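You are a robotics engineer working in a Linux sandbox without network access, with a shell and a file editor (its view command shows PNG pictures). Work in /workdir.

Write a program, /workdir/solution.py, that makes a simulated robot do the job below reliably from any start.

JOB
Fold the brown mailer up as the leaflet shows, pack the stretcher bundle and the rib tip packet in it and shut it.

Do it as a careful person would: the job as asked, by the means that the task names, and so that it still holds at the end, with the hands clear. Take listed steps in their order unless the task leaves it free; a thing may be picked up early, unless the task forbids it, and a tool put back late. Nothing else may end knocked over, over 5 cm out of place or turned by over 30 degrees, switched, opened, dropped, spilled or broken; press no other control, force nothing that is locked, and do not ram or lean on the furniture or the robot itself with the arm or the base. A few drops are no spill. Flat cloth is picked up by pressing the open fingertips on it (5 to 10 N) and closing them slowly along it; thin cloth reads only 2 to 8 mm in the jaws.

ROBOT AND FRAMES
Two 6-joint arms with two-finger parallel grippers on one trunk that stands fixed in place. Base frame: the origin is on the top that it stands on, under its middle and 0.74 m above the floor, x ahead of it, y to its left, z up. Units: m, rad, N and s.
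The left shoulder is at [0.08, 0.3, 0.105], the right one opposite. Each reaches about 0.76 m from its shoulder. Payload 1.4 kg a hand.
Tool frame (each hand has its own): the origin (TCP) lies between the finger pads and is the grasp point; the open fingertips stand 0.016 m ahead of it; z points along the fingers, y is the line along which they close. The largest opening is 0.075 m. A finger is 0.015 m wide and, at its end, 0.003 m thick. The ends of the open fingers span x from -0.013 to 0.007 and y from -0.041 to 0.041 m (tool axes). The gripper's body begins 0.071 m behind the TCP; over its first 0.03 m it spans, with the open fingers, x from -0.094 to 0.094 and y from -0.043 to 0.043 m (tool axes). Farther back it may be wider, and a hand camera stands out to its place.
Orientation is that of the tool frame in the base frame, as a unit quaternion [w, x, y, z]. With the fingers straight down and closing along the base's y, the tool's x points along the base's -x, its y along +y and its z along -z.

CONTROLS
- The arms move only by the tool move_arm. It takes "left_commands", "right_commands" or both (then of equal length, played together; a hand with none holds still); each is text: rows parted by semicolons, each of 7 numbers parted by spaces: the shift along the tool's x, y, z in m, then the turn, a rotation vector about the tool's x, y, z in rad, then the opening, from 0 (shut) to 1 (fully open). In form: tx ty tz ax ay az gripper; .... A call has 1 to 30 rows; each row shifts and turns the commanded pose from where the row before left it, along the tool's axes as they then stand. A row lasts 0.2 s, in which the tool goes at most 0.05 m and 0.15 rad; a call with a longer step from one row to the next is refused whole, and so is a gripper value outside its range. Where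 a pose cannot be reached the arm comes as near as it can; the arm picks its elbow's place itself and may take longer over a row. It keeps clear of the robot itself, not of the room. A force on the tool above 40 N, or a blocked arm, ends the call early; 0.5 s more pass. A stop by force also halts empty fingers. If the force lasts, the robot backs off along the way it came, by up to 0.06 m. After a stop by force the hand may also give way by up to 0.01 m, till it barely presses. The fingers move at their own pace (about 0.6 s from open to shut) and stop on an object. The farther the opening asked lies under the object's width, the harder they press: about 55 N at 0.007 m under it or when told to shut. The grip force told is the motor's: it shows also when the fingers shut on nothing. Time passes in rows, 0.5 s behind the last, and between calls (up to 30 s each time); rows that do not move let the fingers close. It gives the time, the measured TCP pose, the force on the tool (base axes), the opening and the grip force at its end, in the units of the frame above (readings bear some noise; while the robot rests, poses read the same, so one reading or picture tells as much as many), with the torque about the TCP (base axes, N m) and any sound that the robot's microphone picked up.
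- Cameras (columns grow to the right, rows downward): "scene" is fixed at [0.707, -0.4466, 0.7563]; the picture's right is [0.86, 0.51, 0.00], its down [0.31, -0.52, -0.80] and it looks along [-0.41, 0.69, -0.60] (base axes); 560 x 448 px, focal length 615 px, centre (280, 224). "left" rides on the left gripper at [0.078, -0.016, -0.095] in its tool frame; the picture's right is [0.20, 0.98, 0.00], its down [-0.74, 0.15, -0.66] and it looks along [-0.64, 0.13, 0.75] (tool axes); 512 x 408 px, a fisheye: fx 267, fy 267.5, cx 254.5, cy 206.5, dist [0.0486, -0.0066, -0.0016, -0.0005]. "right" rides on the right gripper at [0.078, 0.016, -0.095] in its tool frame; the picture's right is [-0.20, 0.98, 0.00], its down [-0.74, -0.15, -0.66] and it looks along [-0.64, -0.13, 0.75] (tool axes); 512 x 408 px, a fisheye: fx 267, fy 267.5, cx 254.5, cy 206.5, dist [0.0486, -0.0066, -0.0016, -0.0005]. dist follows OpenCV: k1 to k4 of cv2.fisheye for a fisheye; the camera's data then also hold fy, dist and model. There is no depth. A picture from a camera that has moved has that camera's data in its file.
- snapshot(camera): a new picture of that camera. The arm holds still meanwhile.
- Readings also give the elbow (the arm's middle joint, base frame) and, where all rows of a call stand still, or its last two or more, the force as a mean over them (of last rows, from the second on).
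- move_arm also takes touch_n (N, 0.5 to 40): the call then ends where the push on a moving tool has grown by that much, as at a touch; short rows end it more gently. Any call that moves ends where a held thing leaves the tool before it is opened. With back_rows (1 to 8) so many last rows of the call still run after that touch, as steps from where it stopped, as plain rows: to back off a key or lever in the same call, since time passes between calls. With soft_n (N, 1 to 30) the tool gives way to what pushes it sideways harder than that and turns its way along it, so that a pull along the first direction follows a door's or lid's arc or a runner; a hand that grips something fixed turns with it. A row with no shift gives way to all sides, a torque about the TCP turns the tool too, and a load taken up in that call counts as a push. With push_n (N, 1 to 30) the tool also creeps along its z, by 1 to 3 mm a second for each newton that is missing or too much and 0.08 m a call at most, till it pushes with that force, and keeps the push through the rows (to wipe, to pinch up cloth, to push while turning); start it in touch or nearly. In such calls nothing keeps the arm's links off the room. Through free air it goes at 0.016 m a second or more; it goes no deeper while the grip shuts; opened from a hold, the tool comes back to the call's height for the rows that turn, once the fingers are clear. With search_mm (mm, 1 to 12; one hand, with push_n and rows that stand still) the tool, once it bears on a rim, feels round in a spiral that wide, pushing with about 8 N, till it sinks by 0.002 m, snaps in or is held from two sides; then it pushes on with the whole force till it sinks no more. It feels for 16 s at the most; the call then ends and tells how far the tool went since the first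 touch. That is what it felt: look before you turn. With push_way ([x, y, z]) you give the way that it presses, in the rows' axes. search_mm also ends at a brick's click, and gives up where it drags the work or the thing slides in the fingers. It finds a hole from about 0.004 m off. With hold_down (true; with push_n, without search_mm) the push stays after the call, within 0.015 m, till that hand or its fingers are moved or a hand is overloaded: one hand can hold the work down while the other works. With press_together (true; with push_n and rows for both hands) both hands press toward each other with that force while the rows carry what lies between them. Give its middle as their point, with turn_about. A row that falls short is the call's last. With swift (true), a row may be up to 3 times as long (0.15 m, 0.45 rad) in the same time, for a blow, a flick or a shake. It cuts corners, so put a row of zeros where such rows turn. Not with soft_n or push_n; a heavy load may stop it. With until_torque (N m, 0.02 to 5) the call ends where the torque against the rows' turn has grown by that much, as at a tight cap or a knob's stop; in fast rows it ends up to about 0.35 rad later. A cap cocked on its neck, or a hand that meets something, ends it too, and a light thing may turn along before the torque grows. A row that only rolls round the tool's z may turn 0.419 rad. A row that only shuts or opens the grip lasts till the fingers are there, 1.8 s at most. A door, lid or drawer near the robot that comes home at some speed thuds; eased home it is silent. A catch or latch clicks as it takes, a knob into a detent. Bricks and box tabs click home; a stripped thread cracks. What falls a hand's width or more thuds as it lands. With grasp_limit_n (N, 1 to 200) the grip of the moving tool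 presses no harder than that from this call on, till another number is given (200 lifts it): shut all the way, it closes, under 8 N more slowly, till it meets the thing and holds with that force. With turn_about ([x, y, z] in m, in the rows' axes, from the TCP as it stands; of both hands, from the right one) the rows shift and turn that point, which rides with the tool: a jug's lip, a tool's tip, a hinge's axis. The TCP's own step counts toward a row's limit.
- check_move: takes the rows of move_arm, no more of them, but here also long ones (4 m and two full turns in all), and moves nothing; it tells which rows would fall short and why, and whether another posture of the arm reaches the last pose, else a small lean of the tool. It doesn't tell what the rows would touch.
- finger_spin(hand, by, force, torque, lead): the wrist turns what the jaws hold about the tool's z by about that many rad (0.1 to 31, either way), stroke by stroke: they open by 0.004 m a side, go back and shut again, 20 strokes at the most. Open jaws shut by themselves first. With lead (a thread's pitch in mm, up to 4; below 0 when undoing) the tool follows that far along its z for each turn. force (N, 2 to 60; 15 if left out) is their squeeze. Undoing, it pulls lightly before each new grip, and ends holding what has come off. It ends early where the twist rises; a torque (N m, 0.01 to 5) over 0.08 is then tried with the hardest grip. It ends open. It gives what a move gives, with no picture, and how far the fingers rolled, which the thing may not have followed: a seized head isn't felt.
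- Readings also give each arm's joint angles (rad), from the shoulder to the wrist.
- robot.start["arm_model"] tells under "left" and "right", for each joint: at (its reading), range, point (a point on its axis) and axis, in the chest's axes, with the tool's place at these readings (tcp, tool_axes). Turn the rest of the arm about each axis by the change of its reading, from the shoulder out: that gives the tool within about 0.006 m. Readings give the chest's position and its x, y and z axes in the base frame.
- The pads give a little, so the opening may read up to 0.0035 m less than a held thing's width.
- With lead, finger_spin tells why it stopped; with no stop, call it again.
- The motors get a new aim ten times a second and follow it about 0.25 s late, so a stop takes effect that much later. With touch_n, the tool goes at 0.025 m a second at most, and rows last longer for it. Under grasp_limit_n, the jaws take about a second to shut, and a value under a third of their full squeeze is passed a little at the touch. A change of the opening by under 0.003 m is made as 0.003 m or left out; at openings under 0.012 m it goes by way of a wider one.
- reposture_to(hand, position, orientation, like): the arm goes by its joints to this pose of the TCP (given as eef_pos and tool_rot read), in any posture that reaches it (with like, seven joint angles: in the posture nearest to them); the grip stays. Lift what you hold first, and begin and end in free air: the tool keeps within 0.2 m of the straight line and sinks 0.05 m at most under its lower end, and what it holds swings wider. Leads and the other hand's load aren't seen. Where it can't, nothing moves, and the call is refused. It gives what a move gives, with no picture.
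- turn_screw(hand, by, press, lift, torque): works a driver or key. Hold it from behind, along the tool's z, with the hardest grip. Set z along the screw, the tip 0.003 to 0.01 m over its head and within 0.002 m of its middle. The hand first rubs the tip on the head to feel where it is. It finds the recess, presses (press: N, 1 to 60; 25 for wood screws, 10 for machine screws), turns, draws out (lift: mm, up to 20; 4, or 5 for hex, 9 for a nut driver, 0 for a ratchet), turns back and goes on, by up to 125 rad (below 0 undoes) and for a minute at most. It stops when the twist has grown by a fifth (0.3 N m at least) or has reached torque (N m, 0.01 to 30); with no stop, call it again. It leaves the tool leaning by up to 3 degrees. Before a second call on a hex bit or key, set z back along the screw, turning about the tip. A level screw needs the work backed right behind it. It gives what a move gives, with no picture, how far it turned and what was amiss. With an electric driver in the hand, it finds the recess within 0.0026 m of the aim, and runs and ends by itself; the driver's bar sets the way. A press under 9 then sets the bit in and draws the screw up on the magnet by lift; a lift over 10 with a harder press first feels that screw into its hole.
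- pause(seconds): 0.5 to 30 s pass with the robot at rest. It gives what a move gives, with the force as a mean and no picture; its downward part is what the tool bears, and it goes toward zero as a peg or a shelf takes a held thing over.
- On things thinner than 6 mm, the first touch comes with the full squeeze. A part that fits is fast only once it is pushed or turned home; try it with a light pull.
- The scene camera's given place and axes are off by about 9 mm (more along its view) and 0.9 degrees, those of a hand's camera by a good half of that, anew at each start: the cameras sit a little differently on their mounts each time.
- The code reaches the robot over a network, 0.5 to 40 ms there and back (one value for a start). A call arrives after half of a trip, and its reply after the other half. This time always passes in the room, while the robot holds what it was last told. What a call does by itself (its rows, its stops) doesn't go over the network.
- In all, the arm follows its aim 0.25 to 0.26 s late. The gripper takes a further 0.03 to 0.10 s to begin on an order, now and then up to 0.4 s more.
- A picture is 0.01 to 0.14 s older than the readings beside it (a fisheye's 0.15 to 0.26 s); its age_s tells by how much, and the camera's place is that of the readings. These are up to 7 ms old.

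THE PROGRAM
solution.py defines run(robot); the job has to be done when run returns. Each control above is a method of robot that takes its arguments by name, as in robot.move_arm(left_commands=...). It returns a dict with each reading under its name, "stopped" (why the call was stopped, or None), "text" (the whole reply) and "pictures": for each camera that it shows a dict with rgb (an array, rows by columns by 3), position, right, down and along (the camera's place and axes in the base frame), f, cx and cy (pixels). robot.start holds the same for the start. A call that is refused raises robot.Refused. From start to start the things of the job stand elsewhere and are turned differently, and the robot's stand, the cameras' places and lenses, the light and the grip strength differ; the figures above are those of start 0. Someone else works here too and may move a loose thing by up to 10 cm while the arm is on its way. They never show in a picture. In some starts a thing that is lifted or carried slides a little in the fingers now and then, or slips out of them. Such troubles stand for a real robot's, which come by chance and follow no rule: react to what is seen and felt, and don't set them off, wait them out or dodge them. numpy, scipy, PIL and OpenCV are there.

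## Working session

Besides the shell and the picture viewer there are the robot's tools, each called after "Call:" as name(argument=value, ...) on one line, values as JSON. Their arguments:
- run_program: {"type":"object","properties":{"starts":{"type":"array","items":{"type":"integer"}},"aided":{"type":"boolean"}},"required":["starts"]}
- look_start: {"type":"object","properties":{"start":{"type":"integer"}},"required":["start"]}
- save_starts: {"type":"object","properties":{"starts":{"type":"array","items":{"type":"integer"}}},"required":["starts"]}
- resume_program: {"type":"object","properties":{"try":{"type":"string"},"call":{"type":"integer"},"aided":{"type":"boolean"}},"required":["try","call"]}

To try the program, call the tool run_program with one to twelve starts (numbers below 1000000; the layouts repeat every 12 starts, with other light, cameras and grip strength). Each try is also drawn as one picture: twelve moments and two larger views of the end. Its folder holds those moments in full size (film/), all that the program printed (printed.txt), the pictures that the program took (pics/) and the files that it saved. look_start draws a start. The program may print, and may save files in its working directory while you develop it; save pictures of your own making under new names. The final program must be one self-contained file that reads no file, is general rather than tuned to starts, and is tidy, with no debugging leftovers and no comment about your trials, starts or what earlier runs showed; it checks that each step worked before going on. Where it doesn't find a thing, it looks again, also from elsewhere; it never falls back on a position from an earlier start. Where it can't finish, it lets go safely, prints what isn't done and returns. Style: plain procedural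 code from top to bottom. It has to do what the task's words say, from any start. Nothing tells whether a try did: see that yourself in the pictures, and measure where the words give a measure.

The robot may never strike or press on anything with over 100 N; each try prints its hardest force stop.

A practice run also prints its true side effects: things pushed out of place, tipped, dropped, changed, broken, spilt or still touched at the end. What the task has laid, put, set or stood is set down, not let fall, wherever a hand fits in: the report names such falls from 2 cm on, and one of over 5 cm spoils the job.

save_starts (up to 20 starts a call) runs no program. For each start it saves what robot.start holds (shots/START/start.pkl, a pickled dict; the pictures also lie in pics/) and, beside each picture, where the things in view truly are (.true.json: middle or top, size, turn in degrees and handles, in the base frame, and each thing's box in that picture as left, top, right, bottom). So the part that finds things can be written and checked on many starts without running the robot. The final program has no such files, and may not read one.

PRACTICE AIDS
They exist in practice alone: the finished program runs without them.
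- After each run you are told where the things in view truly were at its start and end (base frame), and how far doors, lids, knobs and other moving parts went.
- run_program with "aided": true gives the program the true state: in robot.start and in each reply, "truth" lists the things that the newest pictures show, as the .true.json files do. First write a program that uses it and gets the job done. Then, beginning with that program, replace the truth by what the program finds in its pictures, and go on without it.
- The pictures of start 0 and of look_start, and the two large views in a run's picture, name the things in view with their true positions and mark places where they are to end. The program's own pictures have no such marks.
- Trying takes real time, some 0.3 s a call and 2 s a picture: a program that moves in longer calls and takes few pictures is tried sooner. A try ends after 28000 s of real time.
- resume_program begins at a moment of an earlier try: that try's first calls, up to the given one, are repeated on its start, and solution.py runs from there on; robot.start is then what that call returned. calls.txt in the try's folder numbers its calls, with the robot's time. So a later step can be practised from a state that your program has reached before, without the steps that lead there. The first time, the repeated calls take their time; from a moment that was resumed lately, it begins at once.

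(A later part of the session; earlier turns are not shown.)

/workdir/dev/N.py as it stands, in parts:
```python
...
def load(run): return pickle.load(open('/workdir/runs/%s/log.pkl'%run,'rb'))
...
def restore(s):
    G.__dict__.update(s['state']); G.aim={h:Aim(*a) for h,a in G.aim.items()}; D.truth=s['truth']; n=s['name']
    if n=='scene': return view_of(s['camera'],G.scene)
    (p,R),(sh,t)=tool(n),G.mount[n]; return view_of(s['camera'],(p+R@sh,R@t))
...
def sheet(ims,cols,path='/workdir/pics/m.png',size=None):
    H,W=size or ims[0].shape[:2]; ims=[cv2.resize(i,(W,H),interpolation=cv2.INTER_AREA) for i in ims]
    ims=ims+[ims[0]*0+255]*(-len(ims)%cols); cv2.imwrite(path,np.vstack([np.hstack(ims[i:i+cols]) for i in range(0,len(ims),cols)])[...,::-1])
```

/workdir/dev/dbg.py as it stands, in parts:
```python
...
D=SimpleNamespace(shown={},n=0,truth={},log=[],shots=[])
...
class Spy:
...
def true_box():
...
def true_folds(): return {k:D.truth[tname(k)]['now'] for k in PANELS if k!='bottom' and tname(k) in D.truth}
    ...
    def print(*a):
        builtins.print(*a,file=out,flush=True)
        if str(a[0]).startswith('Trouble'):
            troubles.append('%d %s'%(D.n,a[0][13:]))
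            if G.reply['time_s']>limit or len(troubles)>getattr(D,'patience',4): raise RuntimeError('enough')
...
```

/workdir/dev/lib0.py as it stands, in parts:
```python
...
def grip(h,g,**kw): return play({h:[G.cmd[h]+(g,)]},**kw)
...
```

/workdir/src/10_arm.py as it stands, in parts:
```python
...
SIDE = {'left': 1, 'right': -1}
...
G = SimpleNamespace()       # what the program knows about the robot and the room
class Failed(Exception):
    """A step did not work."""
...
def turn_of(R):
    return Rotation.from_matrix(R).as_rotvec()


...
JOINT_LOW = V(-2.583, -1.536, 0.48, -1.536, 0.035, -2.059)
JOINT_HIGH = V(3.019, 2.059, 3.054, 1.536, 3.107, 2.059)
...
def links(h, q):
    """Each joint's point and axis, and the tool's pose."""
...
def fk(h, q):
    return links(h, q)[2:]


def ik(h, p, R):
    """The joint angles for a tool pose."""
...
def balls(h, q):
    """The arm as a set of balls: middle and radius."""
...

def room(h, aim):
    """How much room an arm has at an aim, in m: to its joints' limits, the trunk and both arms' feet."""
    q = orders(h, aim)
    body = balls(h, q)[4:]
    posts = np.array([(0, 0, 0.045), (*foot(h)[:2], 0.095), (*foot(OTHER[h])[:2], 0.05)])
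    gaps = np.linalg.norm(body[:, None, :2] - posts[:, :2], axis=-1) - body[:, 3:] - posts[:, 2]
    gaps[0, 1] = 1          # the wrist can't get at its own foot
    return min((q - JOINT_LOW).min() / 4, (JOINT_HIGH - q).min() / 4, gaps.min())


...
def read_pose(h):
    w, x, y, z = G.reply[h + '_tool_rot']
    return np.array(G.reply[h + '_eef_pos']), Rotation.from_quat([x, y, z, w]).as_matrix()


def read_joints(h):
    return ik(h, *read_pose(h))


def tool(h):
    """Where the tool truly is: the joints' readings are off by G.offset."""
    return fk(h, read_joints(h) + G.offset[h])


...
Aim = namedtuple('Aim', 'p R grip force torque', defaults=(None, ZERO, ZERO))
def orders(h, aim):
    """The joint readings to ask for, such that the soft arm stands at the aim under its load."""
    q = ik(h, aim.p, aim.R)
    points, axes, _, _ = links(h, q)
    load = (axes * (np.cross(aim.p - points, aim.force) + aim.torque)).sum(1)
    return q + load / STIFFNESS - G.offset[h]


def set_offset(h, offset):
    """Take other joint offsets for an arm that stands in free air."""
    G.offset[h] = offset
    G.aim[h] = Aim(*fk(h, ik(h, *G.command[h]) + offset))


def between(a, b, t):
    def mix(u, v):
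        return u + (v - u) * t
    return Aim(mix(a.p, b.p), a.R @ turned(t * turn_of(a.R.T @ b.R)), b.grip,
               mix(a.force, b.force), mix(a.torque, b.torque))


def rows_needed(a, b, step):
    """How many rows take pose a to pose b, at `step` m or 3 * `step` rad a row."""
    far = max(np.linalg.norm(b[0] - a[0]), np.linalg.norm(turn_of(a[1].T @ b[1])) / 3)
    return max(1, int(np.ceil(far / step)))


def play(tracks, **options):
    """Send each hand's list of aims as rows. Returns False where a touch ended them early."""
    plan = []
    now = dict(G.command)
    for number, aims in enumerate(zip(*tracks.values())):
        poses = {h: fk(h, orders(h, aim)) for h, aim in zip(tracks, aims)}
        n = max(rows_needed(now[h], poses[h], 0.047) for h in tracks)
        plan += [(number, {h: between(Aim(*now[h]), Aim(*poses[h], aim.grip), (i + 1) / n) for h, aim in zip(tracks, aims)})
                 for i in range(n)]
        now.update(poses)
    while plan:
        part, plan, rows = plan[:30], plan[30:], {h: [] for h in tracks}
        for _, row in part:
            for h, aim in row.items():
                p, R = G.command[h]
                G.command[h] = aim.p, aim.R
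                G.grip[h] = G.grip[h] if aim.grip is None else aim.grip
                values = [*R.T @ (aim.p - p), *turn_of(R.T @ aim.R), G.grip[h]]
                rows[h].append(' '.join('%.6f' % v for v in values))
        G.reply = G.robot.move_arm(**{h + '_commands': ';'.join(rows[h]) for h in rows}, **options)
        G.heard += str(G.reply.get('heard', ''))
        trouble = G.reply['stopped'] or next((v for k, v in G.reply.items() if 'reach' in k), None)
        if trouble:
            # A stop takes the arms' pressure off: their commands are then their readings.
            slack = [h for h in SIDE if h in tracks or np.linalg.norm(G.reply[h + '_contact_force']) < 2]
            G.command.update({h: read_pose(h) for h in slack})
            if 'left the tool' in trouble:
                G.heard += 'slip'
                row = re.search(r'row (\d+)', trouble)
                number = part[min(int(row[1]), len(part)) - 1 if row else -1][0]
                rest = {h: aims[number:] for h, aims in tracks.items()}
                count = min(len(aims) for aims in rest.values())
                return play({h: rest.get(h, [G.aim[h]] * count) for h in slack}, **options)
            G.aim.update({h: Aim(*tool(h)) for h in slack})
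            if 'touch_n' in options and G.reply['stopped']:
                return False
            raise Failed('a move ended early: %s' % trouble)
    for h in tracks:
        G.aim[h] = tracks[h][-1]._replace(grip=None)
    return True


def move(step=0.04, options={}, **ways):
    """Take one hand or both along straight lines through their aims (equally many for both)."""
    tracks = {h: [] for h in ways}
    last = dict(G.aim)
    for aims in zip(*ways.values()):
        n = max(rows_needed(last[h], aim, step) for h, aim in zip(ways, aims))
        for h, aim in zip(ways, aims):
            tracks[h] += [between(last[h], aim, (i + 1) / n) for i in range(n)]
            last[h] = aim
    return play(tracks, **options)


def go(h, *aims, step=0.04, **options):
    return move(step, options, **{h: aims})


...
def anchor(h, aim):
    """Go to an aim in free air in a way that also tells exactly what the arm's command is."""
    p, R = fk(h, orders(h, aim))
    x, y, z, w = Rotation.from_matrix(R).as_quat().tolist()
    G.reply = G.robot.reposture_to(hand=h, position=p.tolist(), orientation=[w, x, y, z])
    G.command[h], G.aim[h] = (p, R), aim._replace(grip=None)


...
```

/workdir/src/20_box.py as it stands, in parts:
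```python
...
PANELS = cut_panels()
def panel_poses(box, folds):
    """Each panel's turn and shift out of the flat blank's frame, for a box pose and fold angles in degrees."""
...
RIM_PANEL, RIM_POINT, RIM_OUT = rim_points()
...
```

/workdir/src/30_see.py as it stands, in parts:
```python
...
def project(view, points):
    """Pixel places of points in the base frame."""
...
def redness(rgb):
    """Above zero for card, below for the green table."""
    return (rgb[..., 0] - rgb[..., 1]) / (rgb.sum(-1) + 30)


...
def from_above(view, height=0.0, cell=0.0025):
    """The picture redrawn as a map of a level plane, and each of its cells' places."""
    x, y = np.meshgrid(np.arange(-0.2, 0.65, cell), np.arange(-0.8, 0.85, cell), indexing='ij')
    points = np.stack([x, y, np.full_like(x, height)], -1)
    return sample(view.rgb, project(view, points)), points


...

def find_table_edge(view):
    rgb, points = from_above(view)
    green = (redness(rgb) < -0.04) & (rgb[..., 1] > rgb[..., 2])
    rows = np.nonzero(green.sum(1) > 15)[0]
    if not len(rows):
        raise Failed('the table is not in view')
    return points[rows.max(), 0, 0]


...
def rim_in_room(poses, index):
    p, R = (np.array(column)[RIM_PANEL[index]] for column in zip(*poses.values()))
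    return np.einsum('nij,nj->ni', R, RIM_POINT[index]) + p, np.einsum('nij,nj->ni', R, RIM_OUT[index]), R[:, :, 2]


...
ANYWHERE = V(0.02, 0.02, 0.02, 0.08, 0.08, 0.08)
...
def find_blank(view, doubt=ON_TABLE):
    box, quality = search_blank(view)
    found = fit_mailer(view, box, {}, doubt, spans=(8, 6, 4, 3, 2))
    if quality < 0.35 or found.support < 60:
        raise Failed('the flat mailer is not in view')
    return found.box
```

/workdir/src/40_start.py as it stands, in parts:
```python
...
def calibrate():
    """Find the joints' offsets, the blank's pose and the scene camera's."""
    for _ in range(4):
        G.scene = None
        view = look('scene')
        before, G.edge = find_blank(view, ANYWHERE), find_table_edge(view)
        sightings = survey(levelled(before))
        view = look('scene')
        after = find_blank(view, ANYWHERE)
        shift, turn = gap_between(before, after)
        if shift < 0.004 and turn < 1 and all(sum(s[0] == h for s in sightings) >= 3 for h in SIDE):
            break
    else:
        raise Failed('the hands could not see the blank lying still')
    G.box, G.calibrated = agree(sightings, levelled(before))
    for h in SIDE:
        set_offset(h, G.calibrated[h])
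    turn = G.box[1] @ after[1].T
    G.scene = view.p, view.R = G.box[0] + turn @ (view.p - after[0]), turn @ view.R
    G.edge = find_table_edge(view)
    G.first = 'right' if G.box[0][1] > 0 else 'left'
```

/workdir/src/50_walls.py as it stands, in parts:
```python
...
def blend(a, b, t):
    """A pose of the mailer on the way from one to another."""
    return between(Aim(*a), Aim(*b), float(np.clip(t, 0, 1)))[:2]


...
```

View /workdir/pics/m.png

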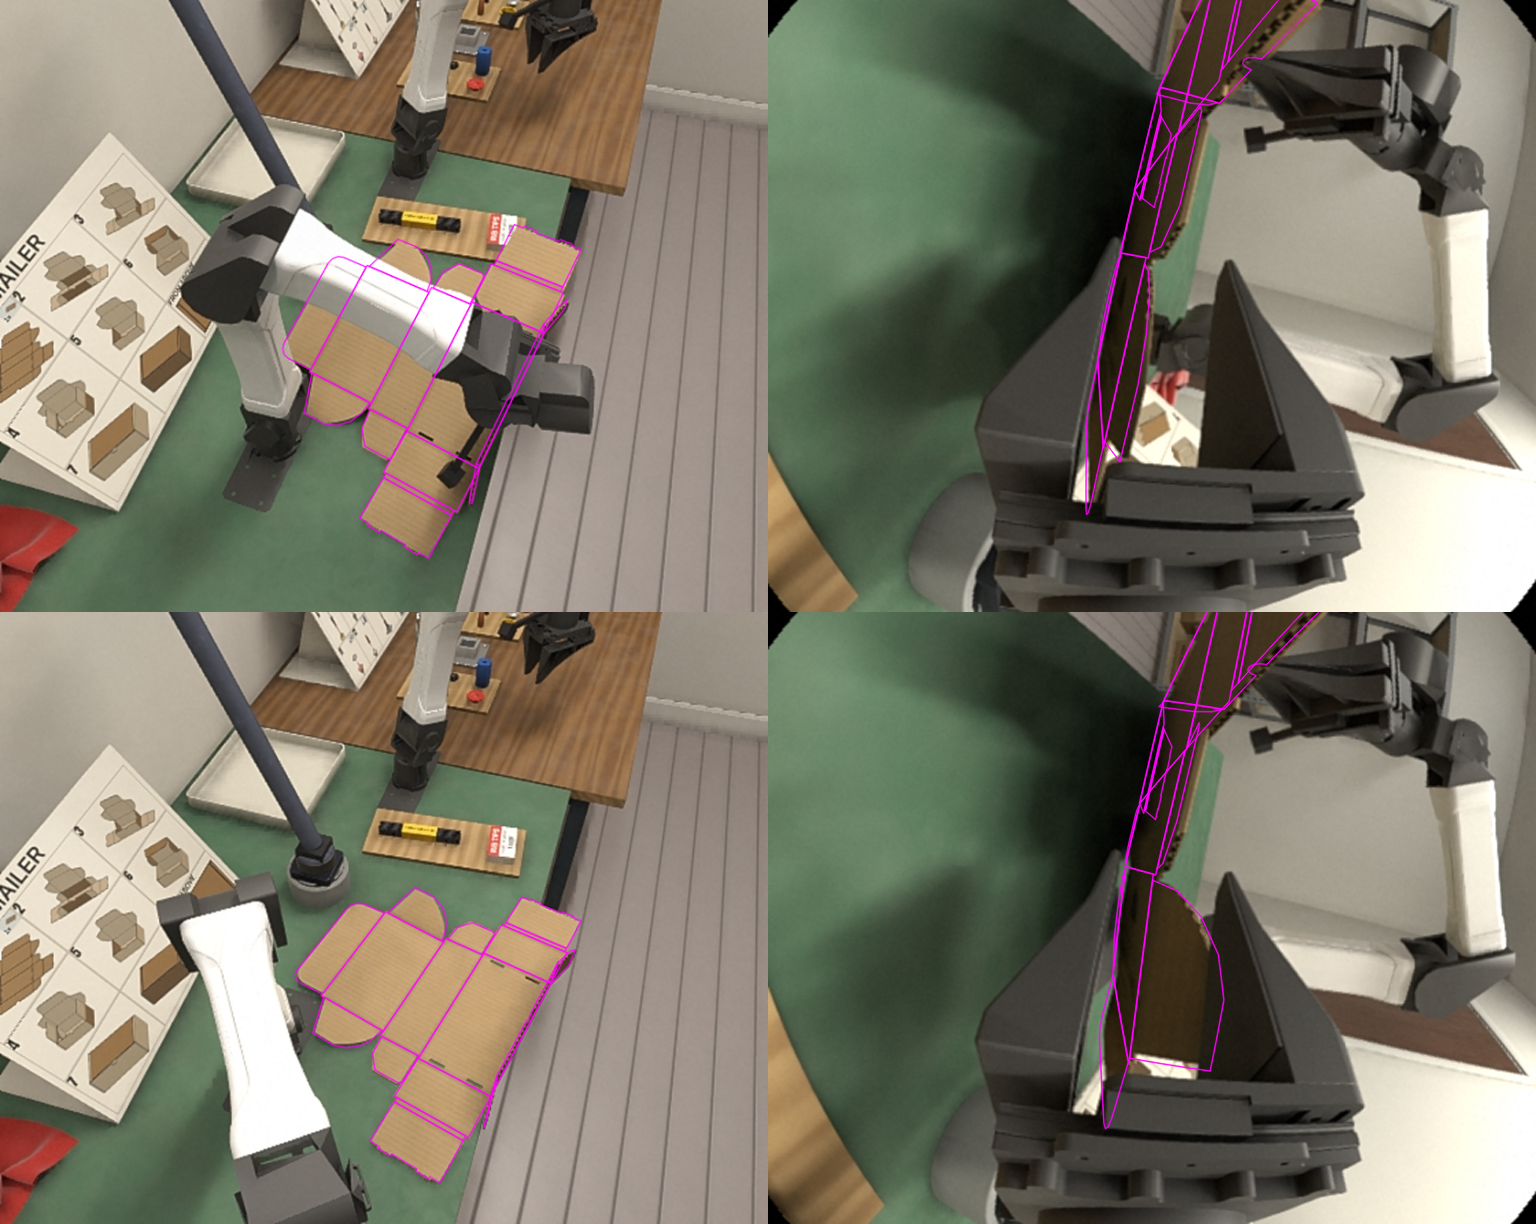

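```bash
cd /workdir/runs; for s in 24 26 27 29 30 31 32 33 34 35; do grep -h " raised box\| down box\|== 1 " 073_start$s/log.txt | cut -c1-125 | sed "s/^/$s: /; s/| [lr] tip.*//; s/the back wall done//"; done; cd ../dev; cat > z1.py <<'E'
from N import *
for s in (24,26,27,29,30,31,32,33,34,35):
    L=load('073_start%d'%s); txt=open('../runs/073_start%d/log.txt'%s).read()
    for n in map(int,re.findall(r'(\d+) down box',txt)):
        T={l['n']:l['truth'] for l in L['log']}; G.dbg_shift=0
        D.truth=T[n-1]; a=true_box(); D.truth=T[n]; b=true_box(); F=true_folds(); sg=np.sign(a[0][1])
        out={}
        for t in np.linspace(0,1,11):
            box=blend(a,b,t); P=rim_in_room(panel_poses(box,{'back':55*t}),slice(None))[0]
            for nm,c in (('pole',(0,0)),('base',(0.06,0.3*sg))):
                d=np.linalg.norm(P[:,:2]-c,axis=1)
                for z in (0.0,0.04,0.07):
                    dd=np.where(P[:,2]>z,d,9); k=dd.argmin(); out[nm,z]=min(out.get((nm,z),(9,)),(dd[k],P[k,2]))
        print(s,n,' '.join('%s>%d:%d@%d'%(k[0],1000*k[1],1000*v[0],1000*v[1]) for k,v in out.items()),'l %.0f lt %.0f'%(F['lid'],F['tuck']))
E
python3 z1.py
```

```text
24: 88 raised box 310,149,54 th 9 pitch 1 roll -22 |fw=95 Lbe=4 Low=12 Lwt=6 Liw=5 
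24: 95 down box 294,131,3 th 6 pitch -0 roll 1 |bw=52 
24: 107 == 1  t=303 box 287,130,0 th 6 |fw=88 bw=75 Lfe=-13 Lbe=-3 Rfe=-13?
26: 125 raised box 309,150,53 th 9 pitch 1 roll -22 |Lbe=5 Low=12 Lwt=6 Liw=5 
26: 132 down box 305,134,7 th 6 pitch 10 roll 1 |fw=101 bw=31 l=10 lt=-22 Rlw=5 
26: 144 == 1  t=406 box 283,128,0 th 7 |fw=88 bw=74 lt=-22 Lfe=-14 Rfe=-13?
27: 117 raised box 308,150,51 th 12 pitch 1 roll -21 |fw=85 Lfe=-12 Lbe=4 Low=11 Lwt=6 Liw=5 
27: 124 down box 294,141,3 th 7 pitch -0 roll 1 |fw=87 bw=51 Rlw=2 
27: 136 == 1  t=365 box 288,141,0 th 5 |fw=87 bw=74 Lfe=-12 Rfe=-14? Rlw=2?
29: 127 raised box 304,153,51 th 10 pitch 1 roll -21 |fw=78 Lbe=2 Low=10 Lwt=5 Liw=4 
29: 134 down box 281,140,6 th 8 pitch 12 roll 3 |fw=93 bw=37 Rlw=2 
29: 146 == 1  t=380 box 276,129,0 th 6 |fw=88 bw=74 Lfe=-14 Rfe=-14?
30: 92 raised box 311,151,55 th 13 pitch -0 roll -22 |Lbe=3 Low=11 Lwt=6 Liw=5 
30: 99 down box 301,133,0 th 8 |bw=49 Rbe=2 Rlw=4 
30: 111 == 1  t=303 box 286,131,0 th 10 |fw=88 bw=74 lt=-3 Lfe=-14 Rfe=-13? Rlw=2?
31: 100 raised box 311,149,52 th 10 pitch 1 roll -22 |Lbe=6 Low=13 Lwt=5 Liw=4 
31: 119 raised box 312,156,50 th 11 pitch 2 roll -22 |Lbe=7 Low=15 Lwt=5 Liw=3 
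31: 126 down box 294,140,0 th 8 |bw=50 l=-56 Low=3 Rlw=12 
31: 138 == 1  t=379 box 294,141,0 th 4 |fw=88 bw=71 l=-32 Lfe=-14 Low=2 Rfe=-13? Rlw=6?
32: 114 raised box 311,146,53 th 10 pitch 1 roll -22 |fw=86 Lbe=5 Low=12 Lwt=6 Liw=5 
32: 121 down box 295,128,0 th 6 |bw=52 
32: 133 == 1  t=360 box 288,128,0 th 5 |fw=87 bw=74 lt=-4 Lfe=-13 Lbe=-2 Rfe=-13?
33: 105 raised box 310,151,52 th 11 pitch 1 roll -22 |Lbe=5 Low=12 Lwt=6 Liw=5 
33: 112 down box 293,140,3 th 5 |bw=53 Rbe=3 Rlw=4 
33: 124 == 1  t=335 box 294,140,0 th 5 |fw=88 bw=75 Lfe=-13 Lbe=-2 Rfe=-13?
34: 103 raised box 312,-161,55 th -12 pitch 1 roll 22 |Rbe=4 Row=12 Rwt=6 
34: 110 down box 304,-156,7 th -4 pitch -0 roll 3 |l=18 lt=-22 Lbe=-4 Llw=38 Row=4 
34: 128 raised box 315,-153,56 th -11 pitch -0 roll 22 |fw=81 Rbe=2 Row=11 Rwt=5 Riw=4 
34: 135 down box 292,-159,4 th 3 pitch -0 roll 2 |bw=51 l=-63 Lbe=2 Llw=65 Row=3 
34: 146 == 1  t=385 box 588,-41,0 th -26 |fw=81? bw=66? l=-69? lt=2? Lfe=-13? Lbe=4? Llw=24? Rfe=-14? Row=2?
35: 93 raised box 305,156,49 th 12 pitch 1 roll -21 |fw=80 Lfe=-10 Lbe=4 Low=11 Lwt=6 Liw=4 
35: 120 raised box 308,149,50 th 12 pitch 1 roll -21 |Lbe=4 Low=11 Lwt=6 Liw=5 
35: 127 down box 297,132,4 th 7 pitch 2 roll 1 |fw=84 bw=49 Lfe=-13 Rlw=2 
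35: 139 == 1  t=368 box 297,131,0 th 5 |fw=82 bw=75 Lfe=-13 Lbe=-2 Rfe=-12?
24 95 pole>0:67@74 pole>40:67@74 pole>70:67@74 base>0:59@37 base>40:59@51 base>70:67@79 l 1 lt 0
26 132 pole>0:87@74 pole>40:87@74 pole>70:87@74 base>0:68@34 base>40:69@51 base>70:73@70 l 10 lt -22
27 124 pole>0:62@71 pole>40:62@71 pole>70:62@71 base>0:53@51 base>40:53@51 base>70:59@78 l 1 lt 0
29 134 pole>0:64@72 pole>40:64@72 pole>70:64@72 base>0:53@52 base>40:53@52 base>70:54@71 l -1 lt 0
30 99 pole>0:73@75 pole>40:73@75 pole>70:73@75 base>0:52@36 base>40:53@50 base>70:60@76 l 1 lt -1
31 126 pole>0:75@77 pole>40:75@77 pole>70:75@77 base>0:56@34 base>40:56@48 base>70:63@75 l -56 lt 0
32 121 pole>0:72@84 pole>40:72@84 pole>70:72@84 base>0:61@39 base>40:62@52 base>70:69@77 l 1 lt 0
33 112 pole>0:72@80 pole>40:72@80 pole>70:72@80 base>0:62@52 base>40:62@52 base>70:70@79 l 1 lt 0
34 110 pole>0:62@80 pole>40:62@80 pole>70:62@80 base>0:37@36 base>40:38@49 base>70:47@75 l 18 lt -22
34 135 pole>0:55@79 pole>40:55@79 pole>70:55@79 base>0:36@34 base>40:37@48 base>70:44@70 l -63 lt -8
35 127 pole>0:57@73 pole>40:57@73 pole>70:57@73 base>0:53@38 base>40:53@55 base>70:58@71 l -1 lt -0
```

```bash
cd /workdir/runs; grep -A7 " raised box" 073_start26/log.txt | cut -c1-210; cd ../dev; cat > z1.py <<'E'
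from N import *
for s,n in ((26,132),(29,134),(31,126),(24,95),(30,99)):
    L=load('073_start%d'%s); T={l['n']:l for l in L['log']}; G.dbg_shift=0
    sh=[x for x in L['shots'] if x['n']<n][-1]; restore(sh); G.dbg_shift=0
    for k in (n-2,n-1,n):
        l=T[k]; D.truth=l['truth']; G.reply=l['r']; F=true_folds()
        P=rim_in_room(panel_poses(true_box(),F),slice(None))[0]
        q=read_joints('left')+G.offset['left']; pts=links('left',q)[0]
        up=np.linspace(pts[1],pts[2],30); d=cdist(P,up); i=np.unravel_index(d.argmin(),d.shape)
        print(s,k,'bw %.0f l %.0f lt %.0f'%(F['back'],F['lid'],F['tuck']),'upper arm',round(1000*d.min()),list(PANELS)[RIM_PANEL[i[0]]],P[i[0]].round(3),'F',l['r']['left_contact_force'],l['r']['right_contact_force'],l['r']['right_moment'],l['r']['right_width'])
E
python3 z1.py
```

```text
125 raised box 309,150,53 th 9 pitch 1 roll -22 |Lbe=5 Low=12 Lwt=6 Liw=5 | l tip [83 24 85] err [ 0  3 -4] 2deg w2.4
   126 S 217/270 m0.01 moved 21 err [ -2  -5 -13] 1.5 Lfe+13 Low+7 Rfe+13
   tight route right -9 [[113.0, 35.0], [20.0, 19.0]]
   129 R 283/317 m0.02 moved 29 err [-5 23 -8] 1.8 Lfe+13 Rfe+13 dq [ 0.1  0.   0.   0.1 -0.3 -0.2]
130 before pinch box 323,162,50 th 7 pitch -0 roll -21 |fw=92 Low=10 | r tip [ -96 -109   -6] err [-6 -1 -6] 1deg w37.2
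132 down box 305,134,7 th 6 pitch 10 roll 1 |fw=101 bw=31 l=10 lt=-22 Rlw=5 | r tip [-105 -124  -49] err [-2  7 20] 5deg w2.9 | l tip [ 47 -39 -29] err [14  4  2] 3deg w2.4
138 fold box 286,120,3 th 5 pitch 2 roll 0 |fw=88 bw=143 l=6 Rbe=-14 Rlw=-6 | r tip [ -13 -102   35] err [ 9  5 15] 5deg w2.9
   144 S 271/365 m0.02 moved 7 err [3 3 0] 2.4 lt+22 Lfe+14 Rfe+13
26 130 bw -0 l -0 lt 0 upper arm 117 left wing [0.121 0.254 0.005] F [2.4, 1.5, 0.4] [-4.2, -5.4, 3.5] [-0.02, 0.1, 0.09] 0.0372
26 131 bw 0 l 0 lt 0 upper arm 118 left wing [0.122 0.254 0.005] F [3.0, 1.7, 0.2] [-3.4, -4.2, 1.3] [0.04, 0.09, 0.11] 0.0022
26 132 bw 31 l 10 lt -22 upper arm 80 left wing [0.152 0.251 0.124] F [-1.0, 4.6, 1.0] [-0.5, -0.3, 6.0] [0.1, -0.43, 0.16] 0.0029
29 132 bw -1 l -1 lt 0 upper arm 118 left wing [0.1   0.247 0.001] F [-1.1, -1.1, -0.6] [-2.4, -4.0, 2.1] [-0.12, 0.08, 0.03] 0.0374
29 133 bw 1 l 1 lt 0 upper arm 120 left wing [ 0.101  0.247 -0.002] F [-1.0, -0.2, -0.2] [-1.0, -3.1, 1.8] [-0.08, 0.06, 0.02] 0.0021
29 134 bw 37 l -1 lt 0 upper arm 54 left wing [0.128 0.252 0.135] F [-1.8, 3.2, 0.9] [-3.7, -2.0, 5.4] [-0.13, -0.35, -0.09] 0.0021
31 124 bw -0 l -0 lt 0 upper arm 116 left wing [0.104 0.249 0.002] F [2.3, -0.9, 1.4] [-2.4, -3.2, 1.1] [-0.11, 0.0, -0.03] 0.0372
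31 125 bw 2 l -0 lt 0 upper arm 118 left wing [0.104 0.249 0.   ] F [3.2, -0.1, 1.1] [-1.7, -1.7, 1.2] [-0.04, -0.01, 0.01] 0.002
31 126 bw 50 l -56 lt 0 upper arm 79 left wing [0.117 0.261 0.043] F [-3.5, 4.6, 6.7] [-4.2, -9.3, 6.8] [0.51, -0.59, 0.34] 0.0022
24 93 bw -0 l -0 lt 0 upper arm 119 left wing [0.104 0.246 0.001] F [2.5, 0.5, 1.5] [-3.4, -7.5, 3.1] [-0.02, 0.12, 0.17] 0.0374
24 94 bw 1 l 2 lt 0 upper arm 118 left wing [0.104 0.248 0.001] F [3.5, 0.2, 0.5] [-1.5, -3.1, 1.2] [-0.02, 0.04, 0.11] 0.002
24 95 bw 52 l 1 lt 0 upper arm 79 left wing [0.146 0.249 0.123] F [-0.5, 5.5, 4.2] [0.4, 1.2, 4.8] [-0.06, -0.35, -0.02] 0.0023
30 97 bw -0 l -1 lt -1 upper arm 115 left wing [0.1   0.254 0.001] F [3.2, 2.3, -0.9] [-4.9, -8.0, 1.0] [-0.07, 0.06, 0.09] 0.0374
30 98 bw 0 l 2 lt -1 upper arm 116 left wing [ 0.102  0.256 -0.   ] F [2.8, 1.7, -0.6] [-2.1, -5.0, 1.8] [-0.05, 0.11, 0.12] 0.0021
30 99 bw 49 l 1 lt -1 upper arm 67 left wing [0.138 0.256 0.113] F [-1.7, 5.4, 3.5] [-4.7, -1.7, 6.2] [-0.03, -0.33, -0.1] 0.0025
```

```bash
cd /workdir/dev; cat > z1.py <<'E'
from N import *
for s in range(24,36):
    L=load('073_start%d'%s); last={}
    for l in L['log']:
        for nm in ('spares board','rib tip packet','stretcher bundle'):
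            t=l['truth'].get(nm)
            if t:
                c=np.array(t.get('centre') or t.get('top'))
                if nm in last and np.linalg.norm(c-last[nm])>0.003: print(s,l['n'],t['n'],nm,last[nm],c)
                if nm not in last or np.linalg.norm(c-last[nm])>0.003: last[nm]=c
print(list(L['log'][-1]['truth']))
E
python3 z1.py; grep -n "==\|Trouble" ../runs/073_start33/log.txt | cut -c1-150
```

```text
33 57 57 rib tip packet [0.296 0.584 0.019] [0.3   0.594 0.019]
33 57 57 stretcher bundle [0.211 0.468 0.018] [0.221 0.475 0.018]
33 58 58 rib tip packet [0.3   0.594 0.019] [0.306 0.61  0.019]
33 58 58 stretcher bundle [0.221 0.475 0.018] [0.234 0.486 0.018]
33 59 59 rib tip packet [0.306 0.61  0.019] [0.31  0.62  0.019]
33 59 59 stretcher bundle [0.234 0.486 0.018] [0.242 0.494 0.018]
33 68 68 rib tip packet [0.31  0.62  0.019] [0.311 0.625 0.019]
33 68 68 stretcher bundle [0.242 0.494 0.018] [0.247 0.498 0.018]
33 69 69 rib tip packet [0.311 0.625 0.019] [0.312 0.629 0.019]
33 69 69 stretcher bundle [0.247 0.498 0.018] [0.251 0.5   0.018]
['brown mailer', 'stretcher bundle', 'brown mailer inside', 'rib tip packet', 'goods board', 'white tray', 'buffer spring', 'short shaft', 'red rosette', 'brown mailer right lid wing', 'brown mailer right inner wall', 'peg board', 'brown mailer right back ear', 'brown mailer left inner wall', 'brown mailer right wall top', 'square blue handle', 'brown mailer right outer wall', 'brown mailer right front ear', 'brown mailer back wall', 'brown mailer lid', 'brown mailer front wall', 'brown mailer left front ear', 'brown mailer tuck flap', 'brown mailer left outer wall', 'brown mailer left wall top', 'brown mailer left back ear', 'brown mailer left lid wing']
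3:52 == start done t=116 box 224,162,0 th -21 |
20:100 == 0 the front wall done t=265 box 276,141,0 th -1 |fw=88 Lfe=-14 Rfe=-14?
33:124 == 1 the back wall done t=335 box 294,140,0 th 5 |fw=88 bw=75 Lfe=-13 Lbe=-2 Rfe=-13?
46:143 == 2 the right ears done t=381 box 275,96,0 th 9 |fw=92 bw=56 Lfe=-13 Lbe=-2 Rfe=92 Rbe=88
54:154 == 3 the right flap done t=408 box 266,109,0 th 9 |fw=89 bw=57 Lfe=-13 Rfe=92 Rbe=88 Row=47 Rwt=25?
74:Trouble with the right side wall: a move ended early: row 1 (row 1: the arm can't take that pose from this posture; short by 0.0 m and 0.052 rad).
96:Trouble with the right side wall: the side wall did not click home.
112:Trouble with the right side wall: a move ended early: stopped in row 3 (right hand): the force on the tool passed its limit at 42 N (the readings 
116:    print('Trouble with %s: %s.' % (what, trouble))
```

```bash
cd /workdir
cat dev/v9.py; cd dev; cat > z1.py <<'E'
from N import *
L=load('073_start33'); T={l['n']:l for l in L['log']}
print(T[57]['truth']['goods board'])
restore([x for x in L['shots'] if x['n']<178][-1])
for n in (177,178,179,180,181):
    l=T[n]; print(n,l['r']['right_joint angles'],ik('right',*l['command']['right']).round(2),l['r']['stopped'])
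print(JOINT_LOW,JOINT_HIGH)
import pickle
print([ (j['range']) for j in pickle.load(open('../shots/24/start.pkl','rb'))['arm_model']['right']['joints']] if 1 else 0)
E
python3 z1.py
```

```text
from N import *
import N,sys,time
rng=np.random.default_rng(0)
for run in sys.argv[1:]:
  for s in load(run)['shots']:
    if not s.get('obs'): continue
    out=''
    h=s['name']; hover=h!='scene'
    for d in (0,0.008,0.015,0.03,0.09):
        v=restore(s); G.box,G.folds=true_box(),true_folds(); a=rng.uniform(0,6.3); T=G.box
        G.box=(G.box[0]+d*V(np.cos(a),np.sin(a),0),Rz(rng.normal()*d*2)@G.box[1]); N.look=lambda n:v
        t=time.time(); f=locate(h,(),T[1][2,2]<0.99); t=time.time()-t
        if not f: out+=' | NO'; continue
        if hover:
            p,R=fk(h,read_joints(h)+G.offset[h]+f.offset); e=G.box[1].T@(p+R@V(0,0,.06)-G.box[0])
        else: e=G.box[0]
        if d==0: e0=e; p,R=tool(h) if hover else (0,0); out+=str((1000*(e-(T[1].T@(p+R@V(0,0,.06)-T[0]) if hover else T[0]))).round())
        out+=' | %d:%d/%d m%.2f e%.0f'%([g is f for g in D.tries].index(True),f.support,f.traced,f.missing,1000*np.linalg.norm(e-e0))
    print(s['n'],h[0],out,'%.1fs'%t)
{'name': 'goods board', 'centre': [0.238, 0.505, 0.005], 'size': [0.11, 0.27, 0.009], 'yaw': 144.0, 'tilt': 0, 'foot_top_z': [0.0, 0.009], 'n': 52}
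177 [0.679, 0.304, 0.0, 1.84, 1.045, 1.37, 1.183] [0.68 0.41 1.91 0.95 1.56 1.19] None
178 [0.677, 0.295, 0.0, 1.831, 1.049, 1.365, 1.182] [0.68 0.33 1.85 1.02 1.43 1.19] None
179 [0.67, 0.291, 0.0, 1.827, 1.073, 1.361, 1.183] [0.68 0.33 1.85 1.02 1.43 1.19] stopped in row 1 (right hand): the held thing left the tool; the commanded pose is now the measured one
180 [0.675, 0.295, 0.0, 1.833, 1.059, 1.375, 1.189] [0.68 0.33 1.85 1.02 1.43 1.19] None
181 [0.674, 0.291, 0.0, 1.833, 1.063, 1.37, 1.189] [0.68 0.33 1.85 1.02 1.43 1.19] None
[-2.583 -1.536  0.48  -1.536  0.035 -2.059] [3.019 2.059 3.054 1.536 3.107 2.059]Traceback (most recent call last):
  File "/workdir/dev/z1.py", line 9, in <module>
    print([ (j['range']) for j in pickle.load(open('../shots/24/start.pkl','rb'))['arm_model']['right']['joints']] if 1 else 0)
                                  ~~~~~~~~~~~~~~~~~~~~~~~~~~~~~~~~~~~~~~~~~~~~~~~~~~~~~~~~~~~~~~~~~~~~~^^^^^^^^^^
KeyError: 'joints'
```

```bash
cd /workdir; cp -r src dev/src_073; python3 - <<'E'
import re
def sub(path, old, new):
    s=open(path).read(); assert s.count(old)==1,(path,old,s.count(old)); open(path,'w').write(s.replace(old,new))
A='src/10_arm.py'
sub(A,'''def room(h, aim):
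    """How much room an arm has at an aim, in m: to its joints' limits, the trunk and both arms' feet."""
    q = orders(h, aim)
    body = balls(h, q)[4:]
''','''def margins(h, q):
    """How much room an arm has, in m: to its joints' limits, the trunk and both arms' feet."""
    body = balls(h, q)[4:]
''')
sub(A,'''    return min((q - JOINT_LOW).min() / 4, (JOINT_HIGH - q).min() / 4, gaps.min())
''','''    return np.r_[(q - JOINT_LOW) / 4, (JOINT_HIGH - q) / 4, gaps.min(0)]


def room(h, aim):
    return margins(h, orders(h, aim)).min()
''')
sub(A,'''def set_offset(h, offset):''','''def command_for(h, aim):
    """The pose to ask for, given way a little where the arm has no room for the aim."""
    q = orders(h, aim)
    p, R = fk(h, q)

    def errors(q):
        point, axes = fk(h, q)
        return np.r_[point - p, 0.1 * turn_of(axes @ R.T), 10 * np.minimum(0, margins(h, q) - 0.008)]

    return (p, R) if margins(h, q).min() > 0.008 else fk(h, least_squares(errors, q, max_nfev=30).x)


def set_offset(h, offset):''')
s=open(A).read()
a=s.index('def play('); b=s.index('def move(')
s=s[:a]+'''def play(tracks, **options):
    """Send each hand's list of aims as rows."""
    plan = []
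    now = dict(G.command)
    for number, aims in enumerate(zip(*tracks.values())):
        poses = {h: command_for(h, aim) for h, aim in zip(tracks, aims)}
        n = max(rows_needed(now[h], poses[h], 0.047) for h in tracks)
        plan += [(number, {h: between(Aim(*now[h]), Aim(*poses[h], aim.grip), (i + 1) / n) for h, aim in zip(tracks, aims)})
                 for i in range(n)]
        now.update(poses)
    while plan:
        part, plan, rows = plan[:30], plan[30:], {h: [] for h in tracks}
        for _, row in part:
            for h, aim in row.items():
                p, R = G.command[h]
                G.command[h] = aim.p, aim.R
                G.grip[h] = G.grip[h] if aim.grip is None else aim.grip
                values = [*R.T @ (aim.p - p), *turn_of(R.T @ aim.R), G.grip[h]]
                rows[h].append(' '.join('%.6f' % v for v in values))
        G.reply = G.robot.move_arm(**{h + '_commands': ';'.join(rows[h]) for h in rows}, **options)
        G.heard += str(G.reply.get('heard', ''))
        trouble = G.reply['stopped'] or next((v for k, v in G.reply.items() if 'reach' in k), None)
        if trouble:
            # A stop takes the arms' pressure off: their commands are then their readings.
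            slack = [h for h in SIDE if h in tracks or np.linalg.norm(G.reply[h + '_contact_force']) < 2]
            G.command.update({h: read_pose(h) for h in slack})
            row, short = re.search(r'row (\\d+)', trouble), re.search(r'short by ([\\d.]+) m and ([\\d.]+) rad', trouble)
            if 'left the tool' not in trouble and not (short and float(short[1]) < 0.025 and float(short[2]) < 0.2):
                G.aim.update({h: Aim(*tool(h)) for h in slack})
                raise Failed('a move ended early: %s' % trouble)
            number = part[min(int(row[1]), len(part)) - 1 if row else -1][0] + bool(short)
            count = min(len(aims[number:]) for aims in tracks.values())
            play({h: tracks[h][number:] if h in tracks else [G.aim[h]] * count for h in slack}, **options)
            break
    for h in tracks:
        G.aim[h] = tracks[h][-1]._replace(grip=None)


'''+s[b:]
s=s.replace("    return play(tracks, **options)\n\n\ndef go","    play(tracks, **options)\n\n\ndef go").replace("    return move(step, options, **{h: aims})","    move(step, options, **{h: aims})")
s=s.replace("    p, R = fk(h, orders(h, aim))\n    x, y, z, w","    p, R = command_for(h, aim)\n    x, y, z, w")
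open(A,'w').write(s)

S='src/30_see.py'
sub(S,'''def find_table_edge(view):
    rgb, points = from_above(view)
    green = (redness(rgb) < -0.04) & (rgb[..., 1] > rgb[..., 2])
    rows = np.nonzero(green.sum(1) > 15)[0]
    if not len(rows):
        raise Failed('the table is not in view')
    return points[rows.max(), 0, 0]
''','''def find_table_edge(view, y):
    """How far ahead the table's green top ends at a place along its edge, which may run a little askew."""
    rgb, points = from_above(view)
    green = points[cv2.erode(np.uint8((redness(rgb) < -0.04) & (rgb[..., 1] > rgb[..., 2])), np.ones((3, 3))) > 0]
    if len(green) < 1000:
        raise Failed('the table is not in view')
    ends = [green[:, 0] + slope * (y - green[:, 1]) for slope in np.linspace(-0.07, 0.07, 29)]
    ends = [(np.sum(x > np.sort(x)[-30] - 0.006), np.sort(x)[-30]) for x in ends]
    return max(ends)[1] + 0.0025
''')
sub('src/40_start.py',"find_blank(view, ANYWHERE), find_table_edge(view)","find_blank(view, ANYWHERE), find_table_edge(view, 0)")
sub('src/40_start.py',"G.edge = find_table_edge(view)","G.edge = find_table_edge(view, G.box[0][1] / 2)")
E
cd dev; cat > z1.py <<'E'
from N import *
ims=[]
for s in range(24,36):
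    L=load('073_start%d'%s); k=[i for i,x in enumerate(L['shots']) if x['name']=='scene']; sh=L['shots'][k[2]]; v=restore(sh); old=G.edge
    e=[find_table_edge(v,y) for y in (-0.3,G.box[0][1]/2,0.3)]
    im=v.camera['rgb'].copy()
    pts=np.array([(e[0]+(e[2]-e[0])*(y+.3)/.6,y,0) for y in np.linspace(-.6,.8,40)])
    for u in project(v,pts): cv2.circle(im,tuple(np.int32(np.round(u))),1,(255,0,255),-1)
    ims.append(im); print(s,s%12,round(old,3),np.round(e,3),round(e[1]-G.dbg_shift[0],3))
sheet(ims,4,size=(358,448))
E
python3 z1.py
```

```text
24 0 0.413 [0.418 0.402 0.394] 0.409
25 1 0.298 [0.298 0.298 0.298] 0.303
26 2 0.358 [0.357 0.344 0.336] 0.358
27 3 0.353 [0.354 0.348 0.345] 0.356
28 4 0.348 [0.347 0.342 0.341] 0.353
29 5 0.298 [0.298 0.295 0.292] 0.305
30 6 0.358 [0.348 0.352 0.354] 0.353
31 7 0.343 [0.346 0.341 0.337] 0.355
32 8 0.4 [0.41  0.396 0.389] 0.406
33 9 0.39 [0.396 0.387 0.381] 0.405
34 10 0.365 [0.363 0.363 0.363] 0.353
35 11 0.355 [0.359 0.353 0.35 ] 0.356
```

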